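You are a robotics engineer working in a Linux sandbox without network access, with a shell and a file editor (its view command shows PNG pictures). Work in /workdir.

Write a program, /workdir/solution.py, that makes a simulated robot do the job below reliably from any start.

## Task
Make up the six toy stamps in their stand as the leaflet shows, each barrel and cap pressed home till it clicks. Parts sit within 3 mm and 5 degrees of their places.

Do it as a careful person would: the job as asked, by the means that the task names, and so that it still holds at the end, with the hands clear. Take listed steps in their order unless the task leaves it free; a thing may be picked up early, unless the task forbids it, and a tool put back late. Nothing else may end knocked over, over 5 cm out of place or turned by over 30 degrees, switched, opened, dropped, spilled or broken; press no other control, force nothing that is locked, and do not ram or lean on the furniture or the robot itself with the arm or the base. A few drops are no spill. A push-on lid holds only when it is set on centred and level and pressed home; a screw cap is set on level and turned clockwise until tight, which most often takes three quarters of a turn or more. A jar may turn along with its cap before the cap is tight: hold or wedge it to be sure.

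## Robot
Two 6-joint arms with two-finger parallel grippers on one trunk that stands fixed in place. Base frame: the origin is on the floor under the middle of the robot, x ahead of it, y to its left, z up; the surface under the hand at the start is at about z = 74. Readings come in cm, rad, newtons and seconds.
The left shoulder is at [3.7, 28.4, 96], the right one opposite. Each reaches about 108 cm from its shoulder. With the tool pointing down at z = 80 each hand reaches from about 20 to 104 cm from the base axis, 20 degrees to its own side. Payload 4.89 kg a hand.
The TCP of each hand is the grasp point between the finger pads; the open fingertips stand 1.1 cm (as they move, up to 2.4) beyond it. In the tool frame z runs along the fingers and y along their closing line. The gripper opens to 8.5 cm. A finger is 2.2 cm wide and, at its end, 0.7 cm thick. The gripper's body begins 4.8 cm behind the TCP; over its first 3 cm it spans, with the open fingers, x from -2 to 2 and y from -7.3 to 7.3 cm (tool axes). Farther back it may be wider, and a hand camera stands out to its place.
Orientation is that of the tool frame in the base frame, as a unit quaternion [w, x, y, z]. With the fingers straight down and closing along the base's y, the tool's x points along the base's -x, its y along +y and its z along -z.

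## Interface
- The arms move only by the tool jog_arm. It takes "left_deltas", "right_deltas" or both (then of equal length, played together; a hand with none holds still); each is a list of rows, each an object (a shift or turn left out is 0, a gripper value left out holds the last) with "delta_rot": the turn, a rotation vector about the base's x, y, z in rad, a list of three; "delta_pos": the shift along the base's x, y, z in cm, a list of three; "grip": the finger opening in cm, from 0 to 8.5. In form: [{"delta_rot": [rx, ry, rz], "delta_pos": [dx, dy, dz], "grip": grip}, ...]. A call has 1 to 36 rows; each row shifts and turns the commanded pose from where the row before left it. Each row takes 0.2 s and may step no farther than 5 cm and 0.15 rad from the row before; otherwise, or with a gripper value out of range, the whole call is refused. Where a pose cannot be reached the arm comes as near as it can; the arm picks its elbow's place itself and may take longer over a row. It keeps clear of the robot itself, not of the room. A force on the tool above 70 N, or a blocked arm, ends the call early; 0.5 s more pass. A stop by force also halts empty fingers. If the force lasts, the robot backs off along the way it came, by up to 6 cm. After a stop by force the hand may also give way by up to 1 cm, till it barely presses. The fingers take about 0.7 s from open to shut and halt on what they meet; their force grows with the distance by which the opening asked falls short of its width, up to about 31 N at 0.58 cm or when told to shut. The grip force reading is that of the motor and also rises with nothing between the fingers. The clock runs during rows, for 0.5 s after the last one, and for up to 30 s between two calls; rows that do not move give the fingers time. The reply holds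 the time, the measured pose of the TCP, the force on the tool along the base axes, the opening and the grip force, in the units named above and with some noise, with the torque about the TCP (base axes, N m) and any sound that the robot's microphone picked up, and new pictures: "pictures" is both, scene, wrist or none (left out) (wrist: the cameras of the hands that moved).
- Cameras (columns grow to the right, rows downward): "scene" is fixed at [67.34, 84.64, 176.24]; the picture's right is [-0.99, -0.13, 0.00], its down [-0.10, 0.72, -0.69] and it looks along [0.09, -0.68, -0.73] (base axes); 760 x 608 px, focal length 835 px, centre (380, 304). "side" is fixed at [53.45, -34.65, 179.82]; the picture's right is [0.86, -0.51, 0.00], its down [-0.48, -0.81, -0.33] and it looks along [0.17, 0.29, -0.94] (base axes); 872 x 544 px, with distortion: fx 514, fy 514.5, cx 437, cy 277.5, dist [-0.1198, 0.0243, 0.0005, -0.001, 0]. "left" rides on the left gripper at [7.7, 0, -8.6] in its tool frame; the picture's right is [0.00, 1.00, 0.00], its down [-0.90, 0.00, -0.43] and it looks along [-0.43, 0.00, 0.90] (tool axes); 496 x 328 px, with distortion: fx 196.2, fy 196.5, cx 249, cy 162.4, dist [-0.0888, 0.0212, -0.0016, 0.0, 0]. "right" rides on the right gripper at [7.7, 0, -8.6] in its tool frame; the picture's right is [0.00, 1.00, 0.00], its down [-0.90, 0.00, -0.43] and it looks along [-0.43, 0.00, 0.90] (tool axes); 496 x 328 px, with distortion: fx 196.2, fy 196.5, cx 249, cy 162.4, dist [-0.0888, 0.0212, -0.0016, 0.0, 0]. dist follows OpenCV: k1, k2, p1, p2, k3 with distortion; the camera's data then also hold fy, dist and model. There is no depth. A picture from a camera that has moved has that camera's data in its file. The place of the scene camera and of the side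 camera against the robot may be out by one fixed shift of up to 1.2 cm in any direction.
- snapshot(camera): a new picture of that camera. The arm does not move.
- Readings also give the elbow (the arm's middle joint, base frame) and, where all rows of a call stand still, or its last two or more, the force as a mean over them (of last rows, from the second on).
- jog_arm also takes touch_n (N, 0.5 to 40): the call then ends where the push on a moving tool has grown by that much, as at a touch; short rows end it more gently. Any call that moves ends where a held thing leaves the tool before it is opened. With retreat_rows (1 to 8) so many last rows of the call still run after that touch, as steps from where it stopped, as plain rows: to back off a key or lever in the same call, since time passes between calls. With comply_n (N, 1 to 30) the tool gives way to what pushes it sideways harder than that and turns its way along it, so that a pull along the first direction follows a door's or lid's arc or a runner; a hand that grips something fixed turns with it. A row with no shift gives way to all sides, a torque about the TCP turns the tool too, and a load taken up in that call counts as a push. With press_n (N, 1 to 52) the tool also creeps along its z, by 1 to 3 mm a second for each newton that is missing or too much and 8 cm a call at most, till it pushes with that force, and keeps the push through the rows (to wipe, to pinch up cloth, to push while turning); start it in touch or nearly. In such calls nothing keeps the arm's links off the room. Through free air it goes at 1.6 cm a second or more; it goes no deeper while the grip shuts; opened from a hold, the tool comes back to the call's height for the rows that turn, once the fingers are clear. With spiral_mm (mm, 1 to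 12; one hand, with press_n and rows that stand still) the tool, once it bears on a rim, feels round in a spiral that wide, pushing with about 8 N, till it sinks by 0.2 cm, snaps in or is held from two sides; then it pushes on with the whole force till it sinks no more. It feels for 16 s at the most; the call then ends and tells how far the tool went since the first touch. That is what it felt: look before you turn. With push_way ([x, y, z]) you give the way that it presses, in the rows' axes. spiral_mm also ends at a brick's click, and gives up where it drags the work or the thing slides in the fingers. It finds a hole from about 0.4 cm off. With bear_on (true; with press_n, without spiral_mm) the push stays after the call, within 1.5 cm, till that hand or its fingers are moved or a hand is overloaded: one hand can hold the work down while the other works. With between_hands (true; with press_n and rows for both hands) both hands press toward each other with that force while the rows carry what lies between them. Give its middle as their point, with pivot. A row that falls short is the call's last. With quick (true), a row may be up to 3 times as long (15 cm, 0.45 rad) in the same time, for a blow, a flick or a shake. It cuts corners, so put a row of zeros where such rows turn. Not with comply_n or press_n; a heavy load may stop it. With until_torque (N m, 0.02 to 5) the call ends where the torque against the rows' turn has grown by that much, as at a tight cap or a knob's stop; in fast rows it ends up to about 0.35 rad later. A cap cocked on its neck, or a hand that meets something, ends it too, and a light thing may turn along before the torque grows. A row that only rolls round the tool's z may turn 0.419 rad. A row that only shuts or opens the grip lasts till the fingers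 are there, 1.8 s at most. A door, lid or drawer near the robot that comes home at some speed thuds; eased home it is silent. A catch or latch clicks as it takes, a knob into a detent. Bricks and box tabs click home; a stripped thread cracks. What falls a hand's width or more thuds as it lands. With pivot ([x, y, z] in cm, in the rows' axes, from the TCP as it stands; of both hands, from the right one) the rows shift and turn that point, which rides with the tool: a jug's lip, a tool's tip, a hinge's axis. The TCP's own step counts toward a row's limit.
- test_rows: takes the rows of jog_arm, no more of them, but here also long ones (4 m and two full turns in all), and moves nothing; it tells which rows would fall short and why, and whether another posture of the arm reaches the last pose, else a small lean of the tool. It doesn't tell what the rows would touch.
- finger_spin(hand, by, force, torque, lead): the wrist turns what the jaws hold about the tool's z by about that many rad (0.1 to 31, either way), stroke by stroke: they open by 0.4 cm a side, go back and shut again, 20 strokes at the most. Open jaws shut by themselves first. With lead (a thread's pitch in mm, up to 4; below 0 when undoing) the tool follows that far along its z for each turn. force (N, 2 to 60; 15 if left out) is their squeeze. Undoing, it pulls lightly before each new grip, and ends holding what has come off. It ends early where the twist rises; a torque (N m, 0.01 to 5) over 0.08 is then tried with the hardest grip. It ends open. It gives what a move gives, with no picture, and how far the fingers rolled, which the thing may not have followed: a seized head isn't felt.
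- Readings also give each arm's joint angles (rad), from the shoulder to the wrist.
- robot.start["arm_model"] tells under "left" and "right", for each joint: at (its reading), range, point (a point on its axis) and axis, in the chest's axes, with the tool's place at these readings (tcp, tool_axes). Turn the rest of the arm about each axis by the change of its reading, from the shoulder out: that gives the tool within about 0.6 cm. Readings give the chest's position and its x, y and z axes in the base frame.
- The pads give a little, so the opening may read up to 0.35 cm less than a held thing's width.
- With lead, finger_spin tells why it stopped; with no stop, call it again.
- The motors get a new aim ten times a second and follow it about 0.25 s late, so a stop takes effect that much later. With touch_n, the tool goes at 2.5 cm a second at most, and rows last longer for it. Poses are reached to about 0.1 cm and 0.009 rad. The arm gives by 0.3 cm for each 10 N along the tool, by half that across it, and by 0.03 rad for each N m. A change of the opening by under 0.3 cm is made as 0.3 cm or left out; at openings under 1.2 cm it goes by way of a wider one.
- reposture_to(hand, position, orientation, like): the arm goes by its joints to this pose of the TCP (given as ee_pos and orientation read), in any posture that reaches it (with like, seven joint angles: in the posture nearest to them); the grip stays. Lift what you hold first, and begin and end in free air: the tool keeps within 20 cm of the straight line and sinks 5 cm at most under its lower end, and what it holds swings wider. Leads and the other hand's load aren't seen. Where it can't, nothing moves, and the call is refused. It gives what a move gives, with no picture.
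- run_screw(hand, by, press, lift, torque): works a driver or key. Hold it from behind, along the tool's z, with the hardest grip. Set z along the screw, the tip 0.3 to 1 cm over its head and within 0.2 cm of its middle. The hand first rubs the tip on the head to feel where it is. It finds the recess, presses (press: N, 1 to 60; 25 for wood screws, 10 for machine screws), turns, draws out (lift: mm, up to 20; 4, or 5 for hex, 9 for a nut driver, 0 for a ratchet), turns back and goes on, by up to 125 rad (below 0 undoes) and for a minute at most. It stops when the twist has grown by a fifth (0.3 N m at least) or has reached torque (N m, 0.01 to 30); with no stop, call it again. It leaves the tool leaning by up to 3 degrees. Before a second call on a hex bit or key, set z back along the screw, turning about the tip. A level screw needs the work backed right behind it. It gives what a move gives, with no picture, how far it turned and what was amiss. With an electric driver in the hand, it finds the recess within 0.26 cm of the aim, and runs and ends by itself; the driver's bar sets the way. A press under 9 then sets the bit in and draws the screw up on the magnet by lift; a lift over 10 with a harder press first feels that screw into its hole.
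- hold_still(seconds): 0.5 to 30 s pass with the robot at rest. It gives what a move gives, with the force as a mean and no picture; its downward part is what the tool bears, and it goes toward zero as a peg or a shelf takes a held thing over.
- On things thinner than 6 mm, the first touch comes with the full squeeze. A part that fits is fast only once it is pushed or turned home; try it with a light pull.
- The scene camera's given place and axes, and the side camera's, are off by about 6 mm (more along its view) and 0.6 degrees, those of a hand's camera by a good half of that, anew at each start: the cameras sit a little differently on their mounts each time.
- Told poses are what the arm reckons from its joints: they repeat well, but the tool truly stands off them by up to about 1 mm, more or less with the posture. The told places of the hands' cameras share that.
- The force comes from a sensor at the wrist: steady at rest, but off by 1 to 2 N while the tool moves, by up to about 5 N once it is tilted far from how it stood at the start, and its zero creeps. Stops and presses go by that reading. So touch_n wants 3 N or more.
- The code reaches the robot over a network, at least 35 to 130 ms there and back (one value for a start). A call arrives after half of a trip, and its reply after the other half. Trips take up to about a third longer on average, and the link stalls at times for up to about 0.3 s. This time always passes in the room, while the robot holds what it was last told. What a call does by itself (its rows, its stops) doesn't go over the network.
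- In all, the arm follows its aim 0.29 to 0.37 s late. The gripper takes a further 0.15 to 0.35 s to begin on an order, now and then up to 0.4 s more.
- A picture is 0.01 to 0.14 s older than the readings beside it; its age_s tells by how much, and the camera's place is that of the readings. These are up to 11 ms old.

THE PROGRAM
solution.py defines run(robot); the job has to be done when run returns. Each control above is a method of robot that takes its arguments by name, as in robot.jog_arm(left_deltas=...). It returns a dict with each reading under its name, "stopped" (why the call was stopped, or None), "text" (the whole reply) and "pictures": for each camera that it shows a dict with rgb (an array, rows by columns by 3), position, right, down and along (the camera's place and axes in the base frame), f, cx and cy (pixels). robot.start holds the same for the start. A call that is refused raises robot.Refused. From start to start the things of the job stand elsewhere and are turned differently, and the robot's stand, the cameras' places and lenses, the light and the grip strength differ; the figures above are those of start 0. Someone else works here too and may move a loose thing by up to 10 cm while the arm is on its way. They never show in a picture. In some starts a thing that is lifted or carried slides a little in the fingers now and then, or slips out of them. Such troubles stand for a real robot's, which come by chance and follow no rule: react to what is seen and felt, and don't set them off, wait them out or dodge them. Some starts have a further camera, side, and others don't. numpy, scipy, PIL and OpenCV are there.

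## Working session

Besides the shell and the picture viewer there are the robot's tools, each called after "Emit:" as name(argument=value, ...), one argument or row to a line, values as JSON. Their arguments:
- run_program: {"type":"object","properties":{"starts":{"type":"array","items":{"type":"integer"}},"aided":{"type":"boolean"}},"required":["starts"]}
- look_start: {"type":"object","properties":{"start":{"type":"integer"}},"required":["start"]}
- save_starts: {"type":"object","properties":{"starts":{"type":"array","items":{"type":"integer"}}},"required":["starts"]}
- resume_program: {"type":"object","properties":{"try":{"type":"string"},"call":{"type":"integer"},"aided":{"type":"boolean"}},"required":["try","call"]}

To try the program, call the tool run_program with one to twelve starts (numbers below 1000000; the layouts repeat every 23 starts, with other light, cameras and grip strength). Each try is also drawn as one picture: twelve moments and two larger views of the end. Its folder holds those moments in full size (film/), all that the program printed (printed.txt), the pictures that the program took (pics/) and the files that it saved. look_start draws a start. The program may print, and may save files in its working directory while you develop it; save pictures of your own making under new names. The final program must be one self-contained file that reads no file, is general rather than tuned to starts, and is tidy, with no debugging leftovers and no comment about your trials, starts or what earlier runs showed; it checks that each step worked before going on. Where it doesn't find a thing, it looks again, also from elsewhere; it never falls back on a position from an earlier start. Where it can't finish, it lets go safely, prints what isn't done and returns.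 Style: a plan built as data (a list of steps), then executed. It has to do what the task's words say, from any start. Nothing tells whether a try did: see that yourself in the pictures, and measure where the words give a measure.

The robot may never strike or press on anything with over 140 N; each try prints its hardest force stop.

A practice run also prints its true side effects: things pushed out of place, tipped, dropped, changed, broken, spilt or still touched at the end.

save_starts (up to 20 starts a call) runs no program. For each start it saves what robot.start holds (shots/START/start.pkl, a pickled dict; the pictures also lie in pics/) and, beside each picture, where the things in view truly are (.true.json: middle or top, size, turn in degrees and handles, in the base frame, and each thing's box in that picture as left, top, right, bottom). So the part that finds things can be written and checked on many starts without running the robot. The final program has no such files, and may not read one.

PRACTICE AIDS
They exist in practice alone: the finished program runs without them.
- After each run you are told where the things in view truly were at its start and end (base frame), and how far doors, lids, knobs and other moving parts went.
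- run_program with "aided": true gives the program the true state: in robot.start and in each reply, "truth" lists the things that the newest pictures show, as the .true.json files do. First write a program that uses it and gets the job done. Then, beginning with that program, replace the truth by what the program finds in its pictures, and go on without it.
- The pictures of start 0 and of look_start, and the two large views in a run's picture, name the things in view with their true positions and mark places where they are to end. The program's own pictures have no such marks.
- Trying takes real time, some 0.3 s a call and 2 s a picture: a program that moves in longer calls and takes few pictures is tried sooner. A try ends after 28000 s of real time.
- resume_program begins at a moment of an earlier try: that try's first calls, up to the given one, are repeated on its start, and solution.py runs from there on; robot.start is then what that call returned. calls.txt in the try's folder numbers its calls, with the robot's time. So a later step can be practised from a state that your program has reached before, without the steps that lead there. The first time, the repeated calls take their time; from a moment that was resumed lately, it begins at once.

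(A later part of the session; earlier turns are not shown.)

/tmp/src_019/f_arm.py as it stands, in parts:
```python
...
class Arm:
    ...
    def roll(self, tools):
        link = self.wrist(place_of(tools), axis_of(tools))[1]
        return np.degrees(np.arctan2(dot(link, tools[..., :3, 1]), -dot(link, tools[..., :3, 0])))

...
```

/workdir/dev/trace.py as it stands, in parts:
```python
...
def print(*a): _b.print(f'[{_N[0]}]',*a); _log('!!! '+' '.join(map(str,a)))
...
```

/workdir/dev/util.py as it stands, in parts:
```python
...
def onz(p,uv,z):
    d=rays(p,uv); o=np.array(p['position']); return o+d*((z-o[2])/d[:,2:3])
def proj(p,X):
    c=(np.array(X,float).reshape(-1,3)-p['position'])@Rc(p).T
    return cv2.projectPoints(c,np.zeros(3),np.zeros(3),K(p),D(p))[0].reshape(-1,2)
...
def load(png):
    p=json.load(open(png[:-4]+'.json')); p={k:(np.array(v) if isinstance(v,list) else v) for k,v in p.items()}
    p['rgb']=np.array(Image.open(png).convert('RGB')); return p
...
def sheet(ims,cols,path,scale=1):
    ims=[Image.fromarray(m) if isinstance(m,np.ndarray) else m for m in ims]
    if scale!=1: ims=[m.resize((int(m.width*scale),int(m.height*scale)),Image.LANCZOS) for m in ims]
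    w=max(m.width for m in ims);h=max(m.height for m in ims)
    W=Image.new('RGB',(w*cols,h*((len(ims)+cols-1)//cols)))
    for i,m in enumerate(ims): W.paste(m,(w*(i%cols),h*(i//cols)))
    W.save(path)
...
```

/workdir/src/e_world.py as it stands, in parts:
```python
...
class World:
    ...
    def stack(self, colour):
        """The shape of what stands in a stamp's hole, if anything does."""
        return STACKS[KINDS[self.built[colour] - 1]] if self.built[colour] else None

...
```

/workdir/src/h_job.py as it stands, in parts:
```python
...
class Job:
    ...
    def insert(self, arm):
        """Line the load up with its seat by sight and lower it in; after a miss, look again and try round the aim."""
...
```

View /workdir/v/a.png

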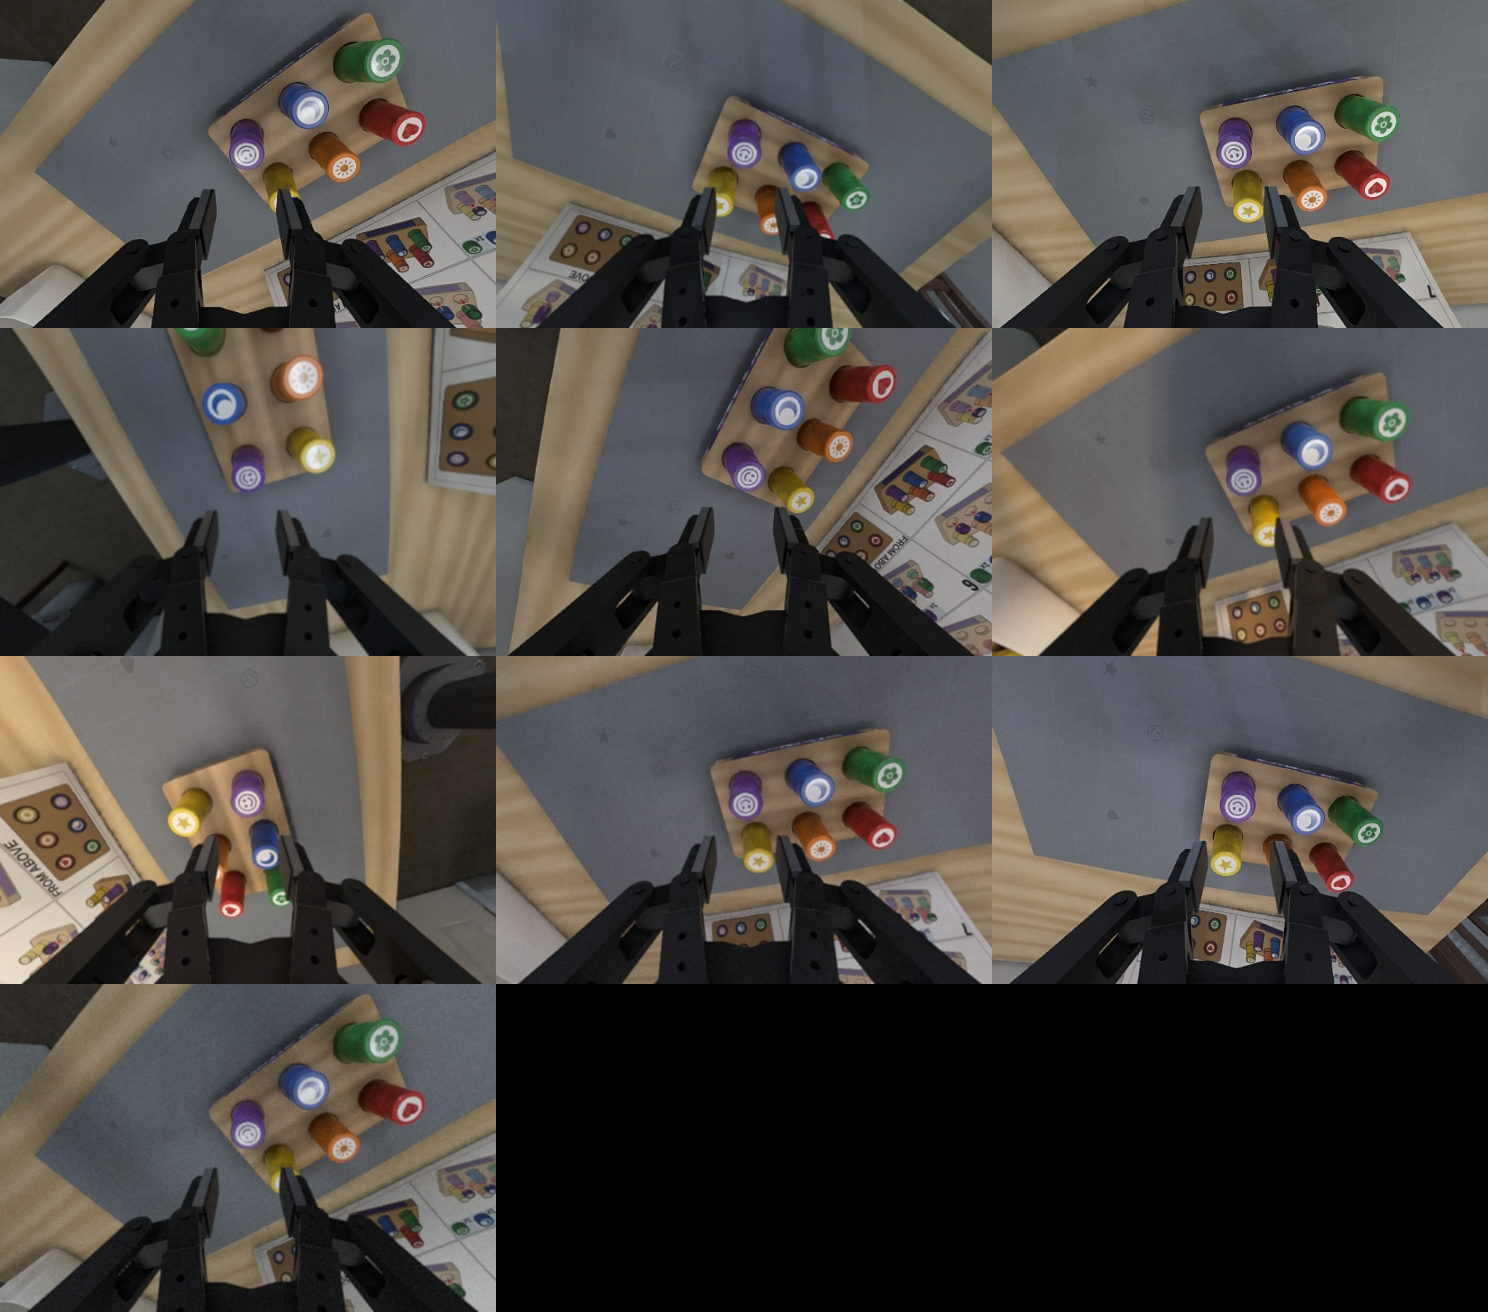

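```bash
cd /workdir && grep -n "SHAPES\|\"cap\": " solution.py | head -12; grep -n "def inspect" -A32 solution.py | head -70; cat runs/028_start1012/pics/451_right.json | head -40 | tr -d '\n '
```

```text
28:HOME = {"cup": 0.9, "barrel": 2.95, "cap": 5.1}  # height of each part's middle above its hole's floor
418:SHAPES = {
424:    "cap": Shape((0, 0.3, FLOOR), (1.2, 0.3, SHADED), (1.2, -0.69, PAINT), (1.5, -0.69, PAINT), (1.5, 0.63, PAINT),
435:    "cap": Shape(*IN_HOLE, (1.65, 1.8, PAINT), (1.5, 4.4, PAINT), (1.5, 5.73, PAINT), (1.44, 5.79, PAINT),
449:RANGING = {"cup": (0.12, 0.35), "barrel": (0.14, 0.5), "cap": (0.25, 0.35)}
455:    fits = [fit_shape([view], SHAPES[kind], colour, start, [1, 0.1, 1, LOCKED, 0.3, LOCKED], axes=view.tool)
678:    return shift(-Z * carry(pose, SHAPES[kind].skin)[:, 2].min()) @ pose
681:STANCES = {"cup": (0, 90, 180), "barrel": (90, 0, 180), "cap": (0, 90, 180)}  # the usual one first
715:        shape, rough, fitted = SHAPES[kind], [], []
733:    shape, patches, fits = SHAPES[kind], [Patch(view, colour, point) for view in views], []
829:        return ([(SHAPES[thing.kind], thing.pose) for thing in self.things if thing not in without]
867:        hulls = [carry(pose, SHAPES[other].hull * 1.2) for other, pose in others.items()]
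1465:    def inspect(self, kind, colour):
1466-        """Look how far a stamp is built, twice if it falls short; gives this part's pose on it, or None."""
1467-        world, kinds, counts = self.world, KINDS[:KINDS.index(kind) + 1], []
1468-        while len(counts) < 2 and max(counts, default=-1) < world.built[colour]:
1469-            if counts:
1470-                self.check_stand()
1471-            seat = world.seat(colour)
1472-            point = place_of(seat) + Z * (1 + HOME[kind] / 2)
1473-            whole_view = self.look_at(point)
1474-            view = world.sight(whole_view, point, [colour])
1475-            patch, spread = Patch(view, colour, point), [0.2, 0.2, 0.05, LOCKED, LOCKED, LOCKED]
1476-            fits = [patch.fit(STACKS[top], seat, spread, (5, 3, 2, 2)) for top in kinds]
1477-            scores = [score * (distance(pose, seat) < 0.45) for score, pose in fits]
1478-            if max(scores) > 0.66:
1479-                counts.append(int(np.argmax(scores)) + 1)
1480-            elif patch.match(STACKS["cup"], seat)[0] > 0.2:  # the hole is not empty, but something lies askew there
1481-                counts.append(min(world.built[colour], len(kinds) - 1))
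1482-            else:
1483-                counts.append(0)
1484-        world.built[colour] = max(counts)
1485-        self.pressed -= {(missing, colour) for missing in KINDS[max(counts):]}
1486-        if max(counts) < len(kinds):
1487-            world.update(whole_view, colour)
1488-            return None
1489-        pose = fits[-1][1] @ shift(Z * HOME[kind])
1490-        return read_label(view, colour, pose) if kind == "cap" else pose
1491-
1492-    # ---- handling
1493-
1494-    def clasp(self, arm, held, tool):
1495-        """Sink from above to the tool's pose, and shut the fingers on the part."""
1496-        kind, colour, _, grip = held
1497-        if arm.feel(tool, TOUCH + 1, step=0.4):
{"position":[76.55,-7.21,97.89],"right":[0.5876,0.8091,-0.0038],"down":[0.7308,-0.5288,0.4317],"along":[0.3473,-0.2565,-0.902],"f":196.2,"cx":249.0,"cy":162.4,"fy":196.5,"dist":[-0.0888,0.0212,-0.0016,0.0,0],"model":"radial","age_s":0.037}
```

```bash
cd /workdir && cat > dev/t_purple2.py <<'E'
import sys,glob; sys.path.insert(0,'/workdir/dev')
from util import *
from scipy.ndimage import binary_fill_holes,label
from PIL import ImageDraw
ZT=82.39
def find(p):
    hsv=cv2.cvtColor(cv2.GaussianBlur(p['rgb'],(0,0),0.7).astype('f4')/255,cv2.COLOR_RGB2HSV)
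    m=(hsv[...,0]>255)&(hsv[...,0]<310)&(hsv[...,1]>0.35)&(hsv[...,2]>0.15)
    m=cv2.morphologyEx(m.astype('u1'),cv2.MORPH_CLOSE,np.ones((2,2)))>0
    L,n=label(binary_fill_holes(cv2.dilate(m.astype('u1'),np.ones((3,3)))))
    best=None
    for i in range(1,n+1):
        b=L==i
        if b.sum()<500: continue
        b=cv2.fillConvexPoly(np.zeros(b.shape,'u1'),cv2.convexHull(np.argwhere(b)[:,::-1].astype('i4').copy()),1)
        b=cv2.erode(b,np.ones((3,3)))>0
        w=b&(hsv[...,1]<0.25)&(hsv[...,2]>0.5)
        if best is None or w.sum()>best[0]: best=(w.sum(),np.argwhere(w).mean(0)[::-1] if w.any() else None)
    return best[1]
def crop(p,c,R=1.8,n=270):
    s=np.linspace(R,-R,n); P=np.stack(np.meshgrid(s,s,[0],indexing='ij'),-1)[:,:,0]+c
    uv=proj(p,P).reshape(n,n,2).astype(np.float32); return cv2.remap(p['rgb'],uv[...,0],uv[...,1],cv2.INTER_CUBIC)
ims=[]
for r in sorted(glob.glob(f'/workdir/runs/{sys.argv[1]}_*')):
    p=load(sorted(glob.glob(r+'/pics/*.png'))[-1]); c=onz(p,find(p),ZT)[0]
    for _ in range(3):
        im=crop(p,c); g=cv2.GaussianBlur(im[...,1],(0,0),2).astype('f4'); yy,xx=np.mgrid[:270,:270]-134.5
        lo,hi=np.percentile(g[np.hypot(xx,yy)<105],[5,95]); w=(g>(lo+hi)/2)&(np.hypot(xx,yy)<108)
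        h=cv2.convexHull(np.argwhere(w)[:,::-1].astype('i4').copy()); (u,v),(a,b),_=cv2.fitEllipse(h)
        c=c+np.array([-(v-134.5),-(u-134.5),0])*3.6/269
    im=crop(p,c); g=cv2.GaussianBlur(im[...,1].astype('f4'),(0,0),2); mk=np.hypot(xx,yy)<60
    sc=[]
    A=np.arange(-30,30.1,0.5)
    for t in A:
        q=cv2.warpAffine(g,cv2.getRotationMatrix2D((134.5,134.5),t,1),(270,270))
        sc.append(max(np.corrcoef(q[mk],np.roll(q[:,::-1],k,1)[mk])[0,1] for k in range(-6,7,2)))
    t=A[int(np.argmax(sc))]
    print(r[-13:],c.round(2),'label dia %.2f'%((a+b)/2*3.6/269),'mirror axis %.1f deg'%t,'%.2f'%max(sc))
    I=Image.fromarray(im); d=ImageDraw.Draw(I); d.text((3,3),r.split('start')[-1],fill='yellow'); d.line((134,0,134,25),fill='red'); d.line((134,245,134,270),fill='red'); ims.append(I)
sheet(ims,5,'/workdir/v/a.png',1)
E
python3 dev/t_purple2.py 028
```

```text
028_start1012 [ 81.77 -11.38  82.39] label dia 2.16 mirror axis 3.5 deg 0.70
028_start1014 [ 76.78 -10.87  82.39] label dia 2.13 mirror axis -1.5 deg 0.90
028_start1017 [ 76.45 -11.73  82.39] label dia 2.18 mirror axis -1.0 deg 0.91
028_start1019 [ 76.52 -15.87  82.39] label dia 2.10 mirror axis 1.5 deg 0.96
028_start1021 [ 81.4  -15.76  82.39] label dia 2.10 mirror axis 0.0 deg 0.91
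028_start1024 [ 76.89 -10.83  82.39] label dia 2.21 mirror axis 1.0 deg 0.90
028_start1027 [ 81.65 -11.57  82.39] label dia 2.11 mirror axis -0.5 deg 0.94
028_start1028 [ 76.32 -10.94  82.39] label dia 2.12 mirror axis 0.5 deg 0.87
028_start1031 [76.59 -1.23 82.39] label dia 2.20 mirror axis 2.0 deg 0.96
028_start1033 [ 76.24 -15.99  82.39] label dia 2.17 mirror axis 3.0 deg 0.82
```

View /workdir/v/a.png

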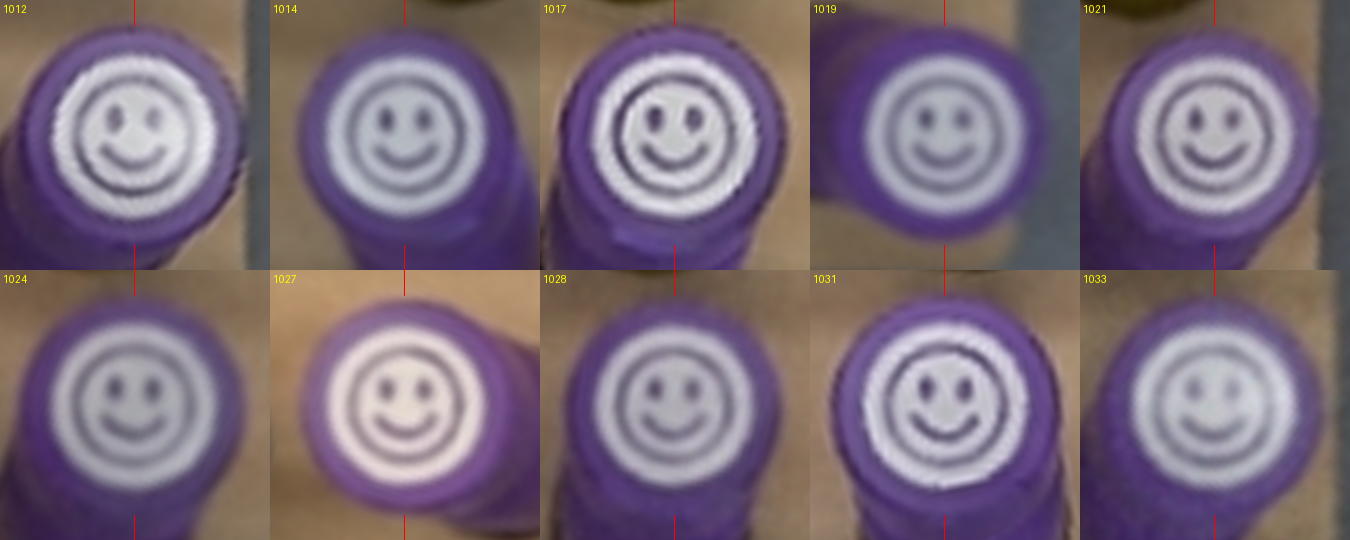

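```bash
cd /workdir && sed -n 1492,1747p solution.py
```

```text
    # ---- handling

    def clasp(self, arm, held, tool):
        """Sink from above to the tool's pose, and shut the fingers on the part."""
        kind, colour, _, grip = held
        if arm.feel(tool, TOUCH + 1, step=0.4):
            raise Trouble(f"the fingers met something on the way down to the {colour} {kind}")
        arm.set_fingers(grip.width - SQUEEZE)
        reading = arm.opening
        if not grip.width - 0.35 < reading < grip.opening - 0.65:
            arm.set_fingers(max(grip.opening, reading + 0.5))
            raise Trouble(f"the fingers shut to {reading:.1f} cm, which is not the width of the {colour} {kind}")
        arm.held = held

    def take(self, thing, move):
        """Pick a part up, after a last look has shown that it is still there and the way is still free."""
        world, arm, tool = self.world, move.arm, thing.pose @ move.hold
        self.use(arm)
        arm.travel(shift(Z * HOVER) @ tool, move.grip.opening)
        view = arm.look()
        clear = world.sight(view, place_of(thing.pose), [thing])
        pose, share = fit_shape([clear], SHAPES[thing.kind], thing.colour, thing.pose, [0.2, 0.2, 0.1, 1, 1, 4])
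        moved = share < 0.25 or distance(pose, thing.pose) > 0.45
        world.update(view if moved else view.behind([carry(thing.pose, SHAPES[thing.kind].hull * 1.3)]))
        if moved or np.isinf(arm.cost(tool[None], move.grip.opening, world.relief([thing]))[0]):
            raise Trouble(f"the {thing.colour} {thing.kind}, or something beside it, has moved")
        self.clasp(arm, Held(thing.kind, thing.colour, inv(move.hold), move.grip), tool)
        world.things = [other for other in world.things if other is not thing]
        arm.lift()

    def goal_for(self, arm, targets, without=(), penalties=0):
        """The best pose of the tool that brings its load to one of the targets."""
        kind, colour, pose, grip = arm.held
        tools = targets @ inv(pose)
        costs = arm.cost(tools, grip.opening, self.world.relief(without)) + arm.effort(tools) + penalties
        return tools[cheapest(costs, f"room to set the {colour} {kind} down as it is held")]

    def let_go(self, arm):
        opening, arm.held = arm.held.grip.opening, None
        arm.set_fingers(opening)
        arm.lift()

    def set_down(self, arm, stops, penalties=0):
        """Put the load down on the mat, in the best of the given poses."""
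        kind, colour, pose, _ = arm.held
        slant = np.abs(90 - angle((stops[:, None] @ SPINS @ inv(pose))[..., :3, 1], Z))
        goal = self.goal_for(arm, stops[:, None] @ SPINS, penalties=penalties + (slant / 10) ** 2)
        arm.travel(shift(Z * HOVER) @ goal)
        if arm.feel(shift(Z * 1.5) @ goal, TOUCH + 1, step=0.4):
            self.world.occupied |= norm(SPOTS - place_of(goal @ pose)[:2]) < 3
            raise Trouble(f"something is in the way where the {colour} {kind} was to be set down")
        arm.feel(goal, TOUCH, beyond=1.3)
        self.world.things.append(Thing(colour, {kind: (1.0, arm.tool @ pose)}))
        self.let_go(arm)

    def set_aside(self, kind, colour):
        """Move a part to a free place on the mat."""
        thing = self.find(kind, colour)
        move = plan_move(self.world, self.arms, thing, aside=True)
        self.take(thing, move)
        self.set_down(move.arm, move.stop[None])

    def lower_in(self, arm, goal):
        """Sink onto the seat from just above it; tells whether the load is felt to be in, and backs off if not."""
        kind, clicks = arm.held.kind, arm.clicks
        arm.move(shift(Z * (ENTRY[kind] + 0.5)) @ goal, pace=0.8)
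        arm.feel(goal, TOUCH, beyond=0.8)
        if 0.25 < arm.above(goal) < 0.85 * ENTRY[kind]:
            arm.feel(shift(-Z * arm.above(goal)) @ arm.tool, TOUCH + 2, beyond=0.8)
        if abs(arm.above(goal)) < SEATED[kind] or arm.clicks > clicks:
            return True
        arm.lift(max(ENTRY[kind] - arm.above(goal), 0) + 0.6)
        return False

    def insert(self, arm):
        """Line the load up with its seat by sight and lower it in; after a miss, look again and try round the aim."""
        kind, colour = arm.held[:2]
        ways = shift(Z * HOME[kind]) @ SPINS[::len(SPINS) // symmetry(kind, colour)]
        seat = self.world.seat(colour)
        for aims in AIMS:
            goal = self.goal_for(arm, seat @ ways, [colour])
            mouth = place_of(seat) + Z * (HOME[kind] + ENTRY[kind] - SHAPES[kind].half)
            arm.travel(seat_vantage(self.world, arm, goal, mouth))
            view = arm.look()
            self.examine_load(arm, view)
            seat = self.find_seat(arm, view)
            goal = self.goal_for(arm, seat @ ways, [colour])
            arm.travel(shift(Z * (ENTRY[kind] + 1.7)) @ goal)
            along = unit(np.cross(goal[:3, 1], Z))
            if any(self.lower_in(arm, shift(x * along + y * np.cross(Z, along)) @ goal) for x, y in aims):
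                return
            arm.lift(1.5)
        raise Trouble(f"the {colour} {kind} did not go into its seat")

    def make_room(self, thing):
        """Move the nearest loose neighbour of a part away; if there is none, let the fingers go closer to things."""
        near = [other for other in self.world.things if 0 < distance(other.pose, thing.pose) < 7]
        if near:
            neighbour = min(near, key=lambda other: distance(other.pose, thing.pose))
            self.set_aside(neighbour.kind, neighbour.colour)
        elif self.world.margins is MARGINS:
            self.world.margins = TIGHT_MARGINS
        else:
            raise NoRoom(f"there is no room to take the {thing.colour} {thing.kind}")

    def fetch(self, kind, colour):
        """Take a part in a hold in which it can go home, making room or regripping as needed; gives the arm."""
        for _ in range(5):
            thing = self.find(kind, colour)
            try:
                move = plan_move(self.world, self.arms, thing, aside=thing.propped)
            except NoRoom:
                self.make_room(thing)
                continue
            self.take(thing, move)
            if move.stop is None:
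                return move.arm
            self.set_down(move.arm, move.stop[None])
            self.world.margins = MARGINS
        raise Trouble(f"no hold was found in which the {colour} {kind} can go home")

    def bring(self, kind, colour):
        """Leave a part in its seat; a cap is pushed on before the fingers open, so that it stays upright."""
        arm = self.fetch(kind, colour)
        clicks = arm.clicks
        self.insert(arm)
        if kind == "cap" and arm.clicks == clicks:
            arm.feel(arm.tool, CAP_PUSH, beyond=1.6)
        if kind != "cup" and arm.clicks > clicks:
            self.pressed.add((kind, colour))
        self.world.built[colour] += 1
        self.let_go(arm)

    def press(self, kind, colour, pose):
        """Press a seated part home with the shut fingertips, till it clicks or is felt to be down."""
        top = shift([*pose[:2, 3], self.world.seat(colour)[2, 3] + STACKS[kind].half])
        arm, hold = plan_on_stamp(self.world, self.arms, colour, FINGERTIPS, [top])
        home, clicks = top @ hold, arm.clicks
        self.use(arm)
        arm.travel(shift(Z * 1.2) @ home, FINGERTIPS.opening)
        for force in PRESSES:
            felt = arm.feel(home, force, beyond=0.6 + 0.07 * force)
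            gap = arm.above(home)
            arm.lift(1.2 - gap)
            if arm.clicks > clicks:
                break
        else:
            if not felt or not -0.3 < gap < 0.05:
                raise Trouble(f"the {colour} {kind} did not click and stands {gap:.2f} cm off its height")
        self.pressed.add((kind, colour))

    def crookedness(self, colour, pose):
        return wrap(heading(pose[:3, 0]) - heading(self.world.stand[:3, 0]), 360 / symmetry("cap", colour))

    def true_up(self, colour, pose):
        """Turn a finished stamp in its hole so that its picture is upright."""
        grip, upright = WALLS["cap"], pose @ turn(Z, -self.crookedness(colour, pose))
        arm, hold = plan_on_stamp(self.world, self.arms, colour, grip, [pose, upright])
        self.use(arm)
        arm.travel(shift(Z * HOVER) @ pose @ hold, grip.opening)
        self.clasp(arm, Held("cap", colour, inv(hold), grip), pose @ hold)
        try:
            arm.move(upright @ hold)
        finally:
            arm.held = None
            arm.set_fingers(grip.opening)
        arm.lift()

    def recover(self):
        """After trouble, get the hands clear and lay down whatever they still hold."""
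        for arm in self.arms:
            if arm.tool[2, 3] < arm.rest[2, 3] - 10:
                arm.lift()
            if arm.held:
                ranked = [(rank, shift(spot) @ rest) for spot in free_spots(self.world)
                          for rank, rests in enumerate(RESTS[arm.held.kind].values()) for rest in rests]
                stops = np.reshape([stop for _, stop in ranked], (-1, 4, 4))
                self.set_down(arm, stops, np.array([5.0 * rank for rank, _ in ranked])[:, None])

    # ---- the steps

    def keep_in_reach(self, kind, colour):
        """Move a part away from the stand if the stamps would wall it in before its turn comes."""
        if any(will_be_walled_in(self.world, self.arms, thing) for thing in self.world.things
               if (thing.kind, thing.colour) == (kind, colour)):
            self.set_aside(kind, colour)

    def fit(self, kind, colour):
        """Build a stamp up to this part: seated, pressed home and, if it is the cap, upright."""
        world, level = self.world, KINDS.index(kind)
        if self.troubled:
            self.check_stand()
        pose = self.inspect(kind, colour) if self.troubled or world.built[colour] > level else None
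        if pose is None:
            if world.built[colour] < level:
                self.fit(KINDS[level - 1], colour)
            self.bring(kind, colour)
            pose = self.inspect(kind, colour)
        if pose is not None and kind != "cup" and (kind, colour) not in self.pressed:
            self.press(kind, colour, pose)
            pose = self.inspect(kind, colour) if kind == "cap" else pose
        for turns in range(3):
            if pose is None:
                raise Trouble(f"the {colour} {kind} is not seen on its seat")
            if kind != "cap" or abs(self.crookedness(colour, pose)) < UPRIGHT + turns:
                return
            self.true_up(colour, pose)
            pose = self.inspect(kind, colour)
        raise Trouble(f"the picture on the {colour} cap stays crooked")

    def carry_out(self, step):
        """Try a step till it has worked, or too often; tells whether it did."""
        self.troubled, self.looks, self.world.margins = False, [], MARGINS
        for _ in range(TRIES if step.needed else 3):
            try:
                if self.troubled:
                    self.recover()
                step.action(self, *step.part)
                return True
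            except Trouble as trouble:
                print(f"{step.name}: {trouble}")
                self.troubled = True
        with suppress(Trouble):
            self.recover()
        return False

    def withdraw(self):
        """Leave both hands empty and clear of the table."""
        for arm in self.arms:
            with suppress(Trouble):
                if arm.held:
                    arm.feel(arm.tool, TOUCH, beyond=arm.tool[2, 3] - TABLE_Z, step=0.4)
                    self.let_go(arm)
            with suppress(Trouble):
                arm.park()


Step = namedtuple("Step", "name action part needed")

PLAN = [
    Step("find the stand and the parts", Job.get_bearings, (), True),
    *(Step(f"keep the {colour} {kind} in reach", Job.keep_in_reach, (kind, colour), False) for kind, colour in PARTS),
    *(Step(f"fit the {colour} {kind}", Job.fit, (kind, colour), True) for kind, colour in PARTS),
    *(Step(f"check the {colour} stamp", Job.fit, ("cap", colour), True) for colour in BACK_ROW + FRONT_ROW),
]


def run(robot):
    job = Job(robot)
    for done, step in enumerate(PLAN):
        if not job.carry_out(step) and step.needed:
            print("Not done:", "; ".join(left.name for left in PLAN[done:] if left.needed))
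            break
    else:
        print("All six stamps are made up.")
    job.withdraw()
```

```bash
cd /workdir && ls runs/028_start1027/pics/*.png | xargs -n1 basename | tr '\n' ' '; echo; grep -v jog_arm runs/028_start1027/calls.txt | head -40; wc -l runs/028_start1027/calls.txt
```

```text
000_left.png 000_right.png 000_scene.png 000_side.png 004_left.png 006_left.png 009_left.png 011_left.png 014_left.png 016_left.png 020_right.png 023_right.png 025_right.png 028_right.png 030_right.png 033_right.png 036_right.png 039_right.png 042_right.png 045_right.png 050_left.png 053_left.png 056_left.png 059_left.png 062_left.png 064_left.png 071_left.png 079_left.png 082_left.png 085_left.png 091_left.png 099_left.png 103_right.png 105_right.png 111_right.png 119_right.png 121_right.png 124_right.png 126_right.png 132_right.png 140_right.png 146_right.png 148_right.png 154_right.png 162_right.png 168_right.png 170_right.png 179_right.png 182_right.png 184_right.png 186_right.png 188_right.png 190_right.png 193_right.png 198_right.png 206_right.png 213_left.png 215_left.png 217_left.png 223_left.png 231_left.png 235_right.png 237_right.png 242_right.png 251_right.png 254_left.png 258_left.png 260_left.png 265_left.png 275_right.png 278_left.png 280_left.png 286_left.png 294_left.png 296_left.png 299_left.png 304_left.png 312_left.png 314_left.png 318_left.png 320_left.png 325_left.png 334_right.png 336_right.png 338_right.png 345_right.png 353_right.png 376_right.png 418_right.png 420_right.png 423_right.png 425_right.png 427_right.png 429_right.png 431_right.png 436_right.png 444_right.png 450_left.png 452_left.png 457_left.png 465_left.png 471_right.png 473_right.png 478_right.png 486_right.png 491_right.png 493_right.png 498_right.png 506_right.png 508_right.png 511_right.png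 513_right.png 518_right.png 526_right.png 528_right.png 530_right.png 536_right.png 544_right.png 546_right.png 548_right.png 550_right.png 552_right.png 554_right.png 562_right.png 564_right.png 
508 runs/028_start1027/calls.txt
```

```bash
cd /workdir && python3 - <<'E'
import sys,glob; sys.path.insert(0,'dev')
from util import *
from PIL import ImageDraw
ims=[]
for n in '334 336 338 345 353 376 418 420 423 425 427 429'.split():
    I=Image.fromarray(load(f'runs/028_start1027/pics/{n}_right.png')['rgb']); ImageDraw.Draw(I).text((3,3),n,fill='yellow'); ims.append(I)
sheet(ims,3,'v/a.png',1)
E
```

```text
(no output)
```

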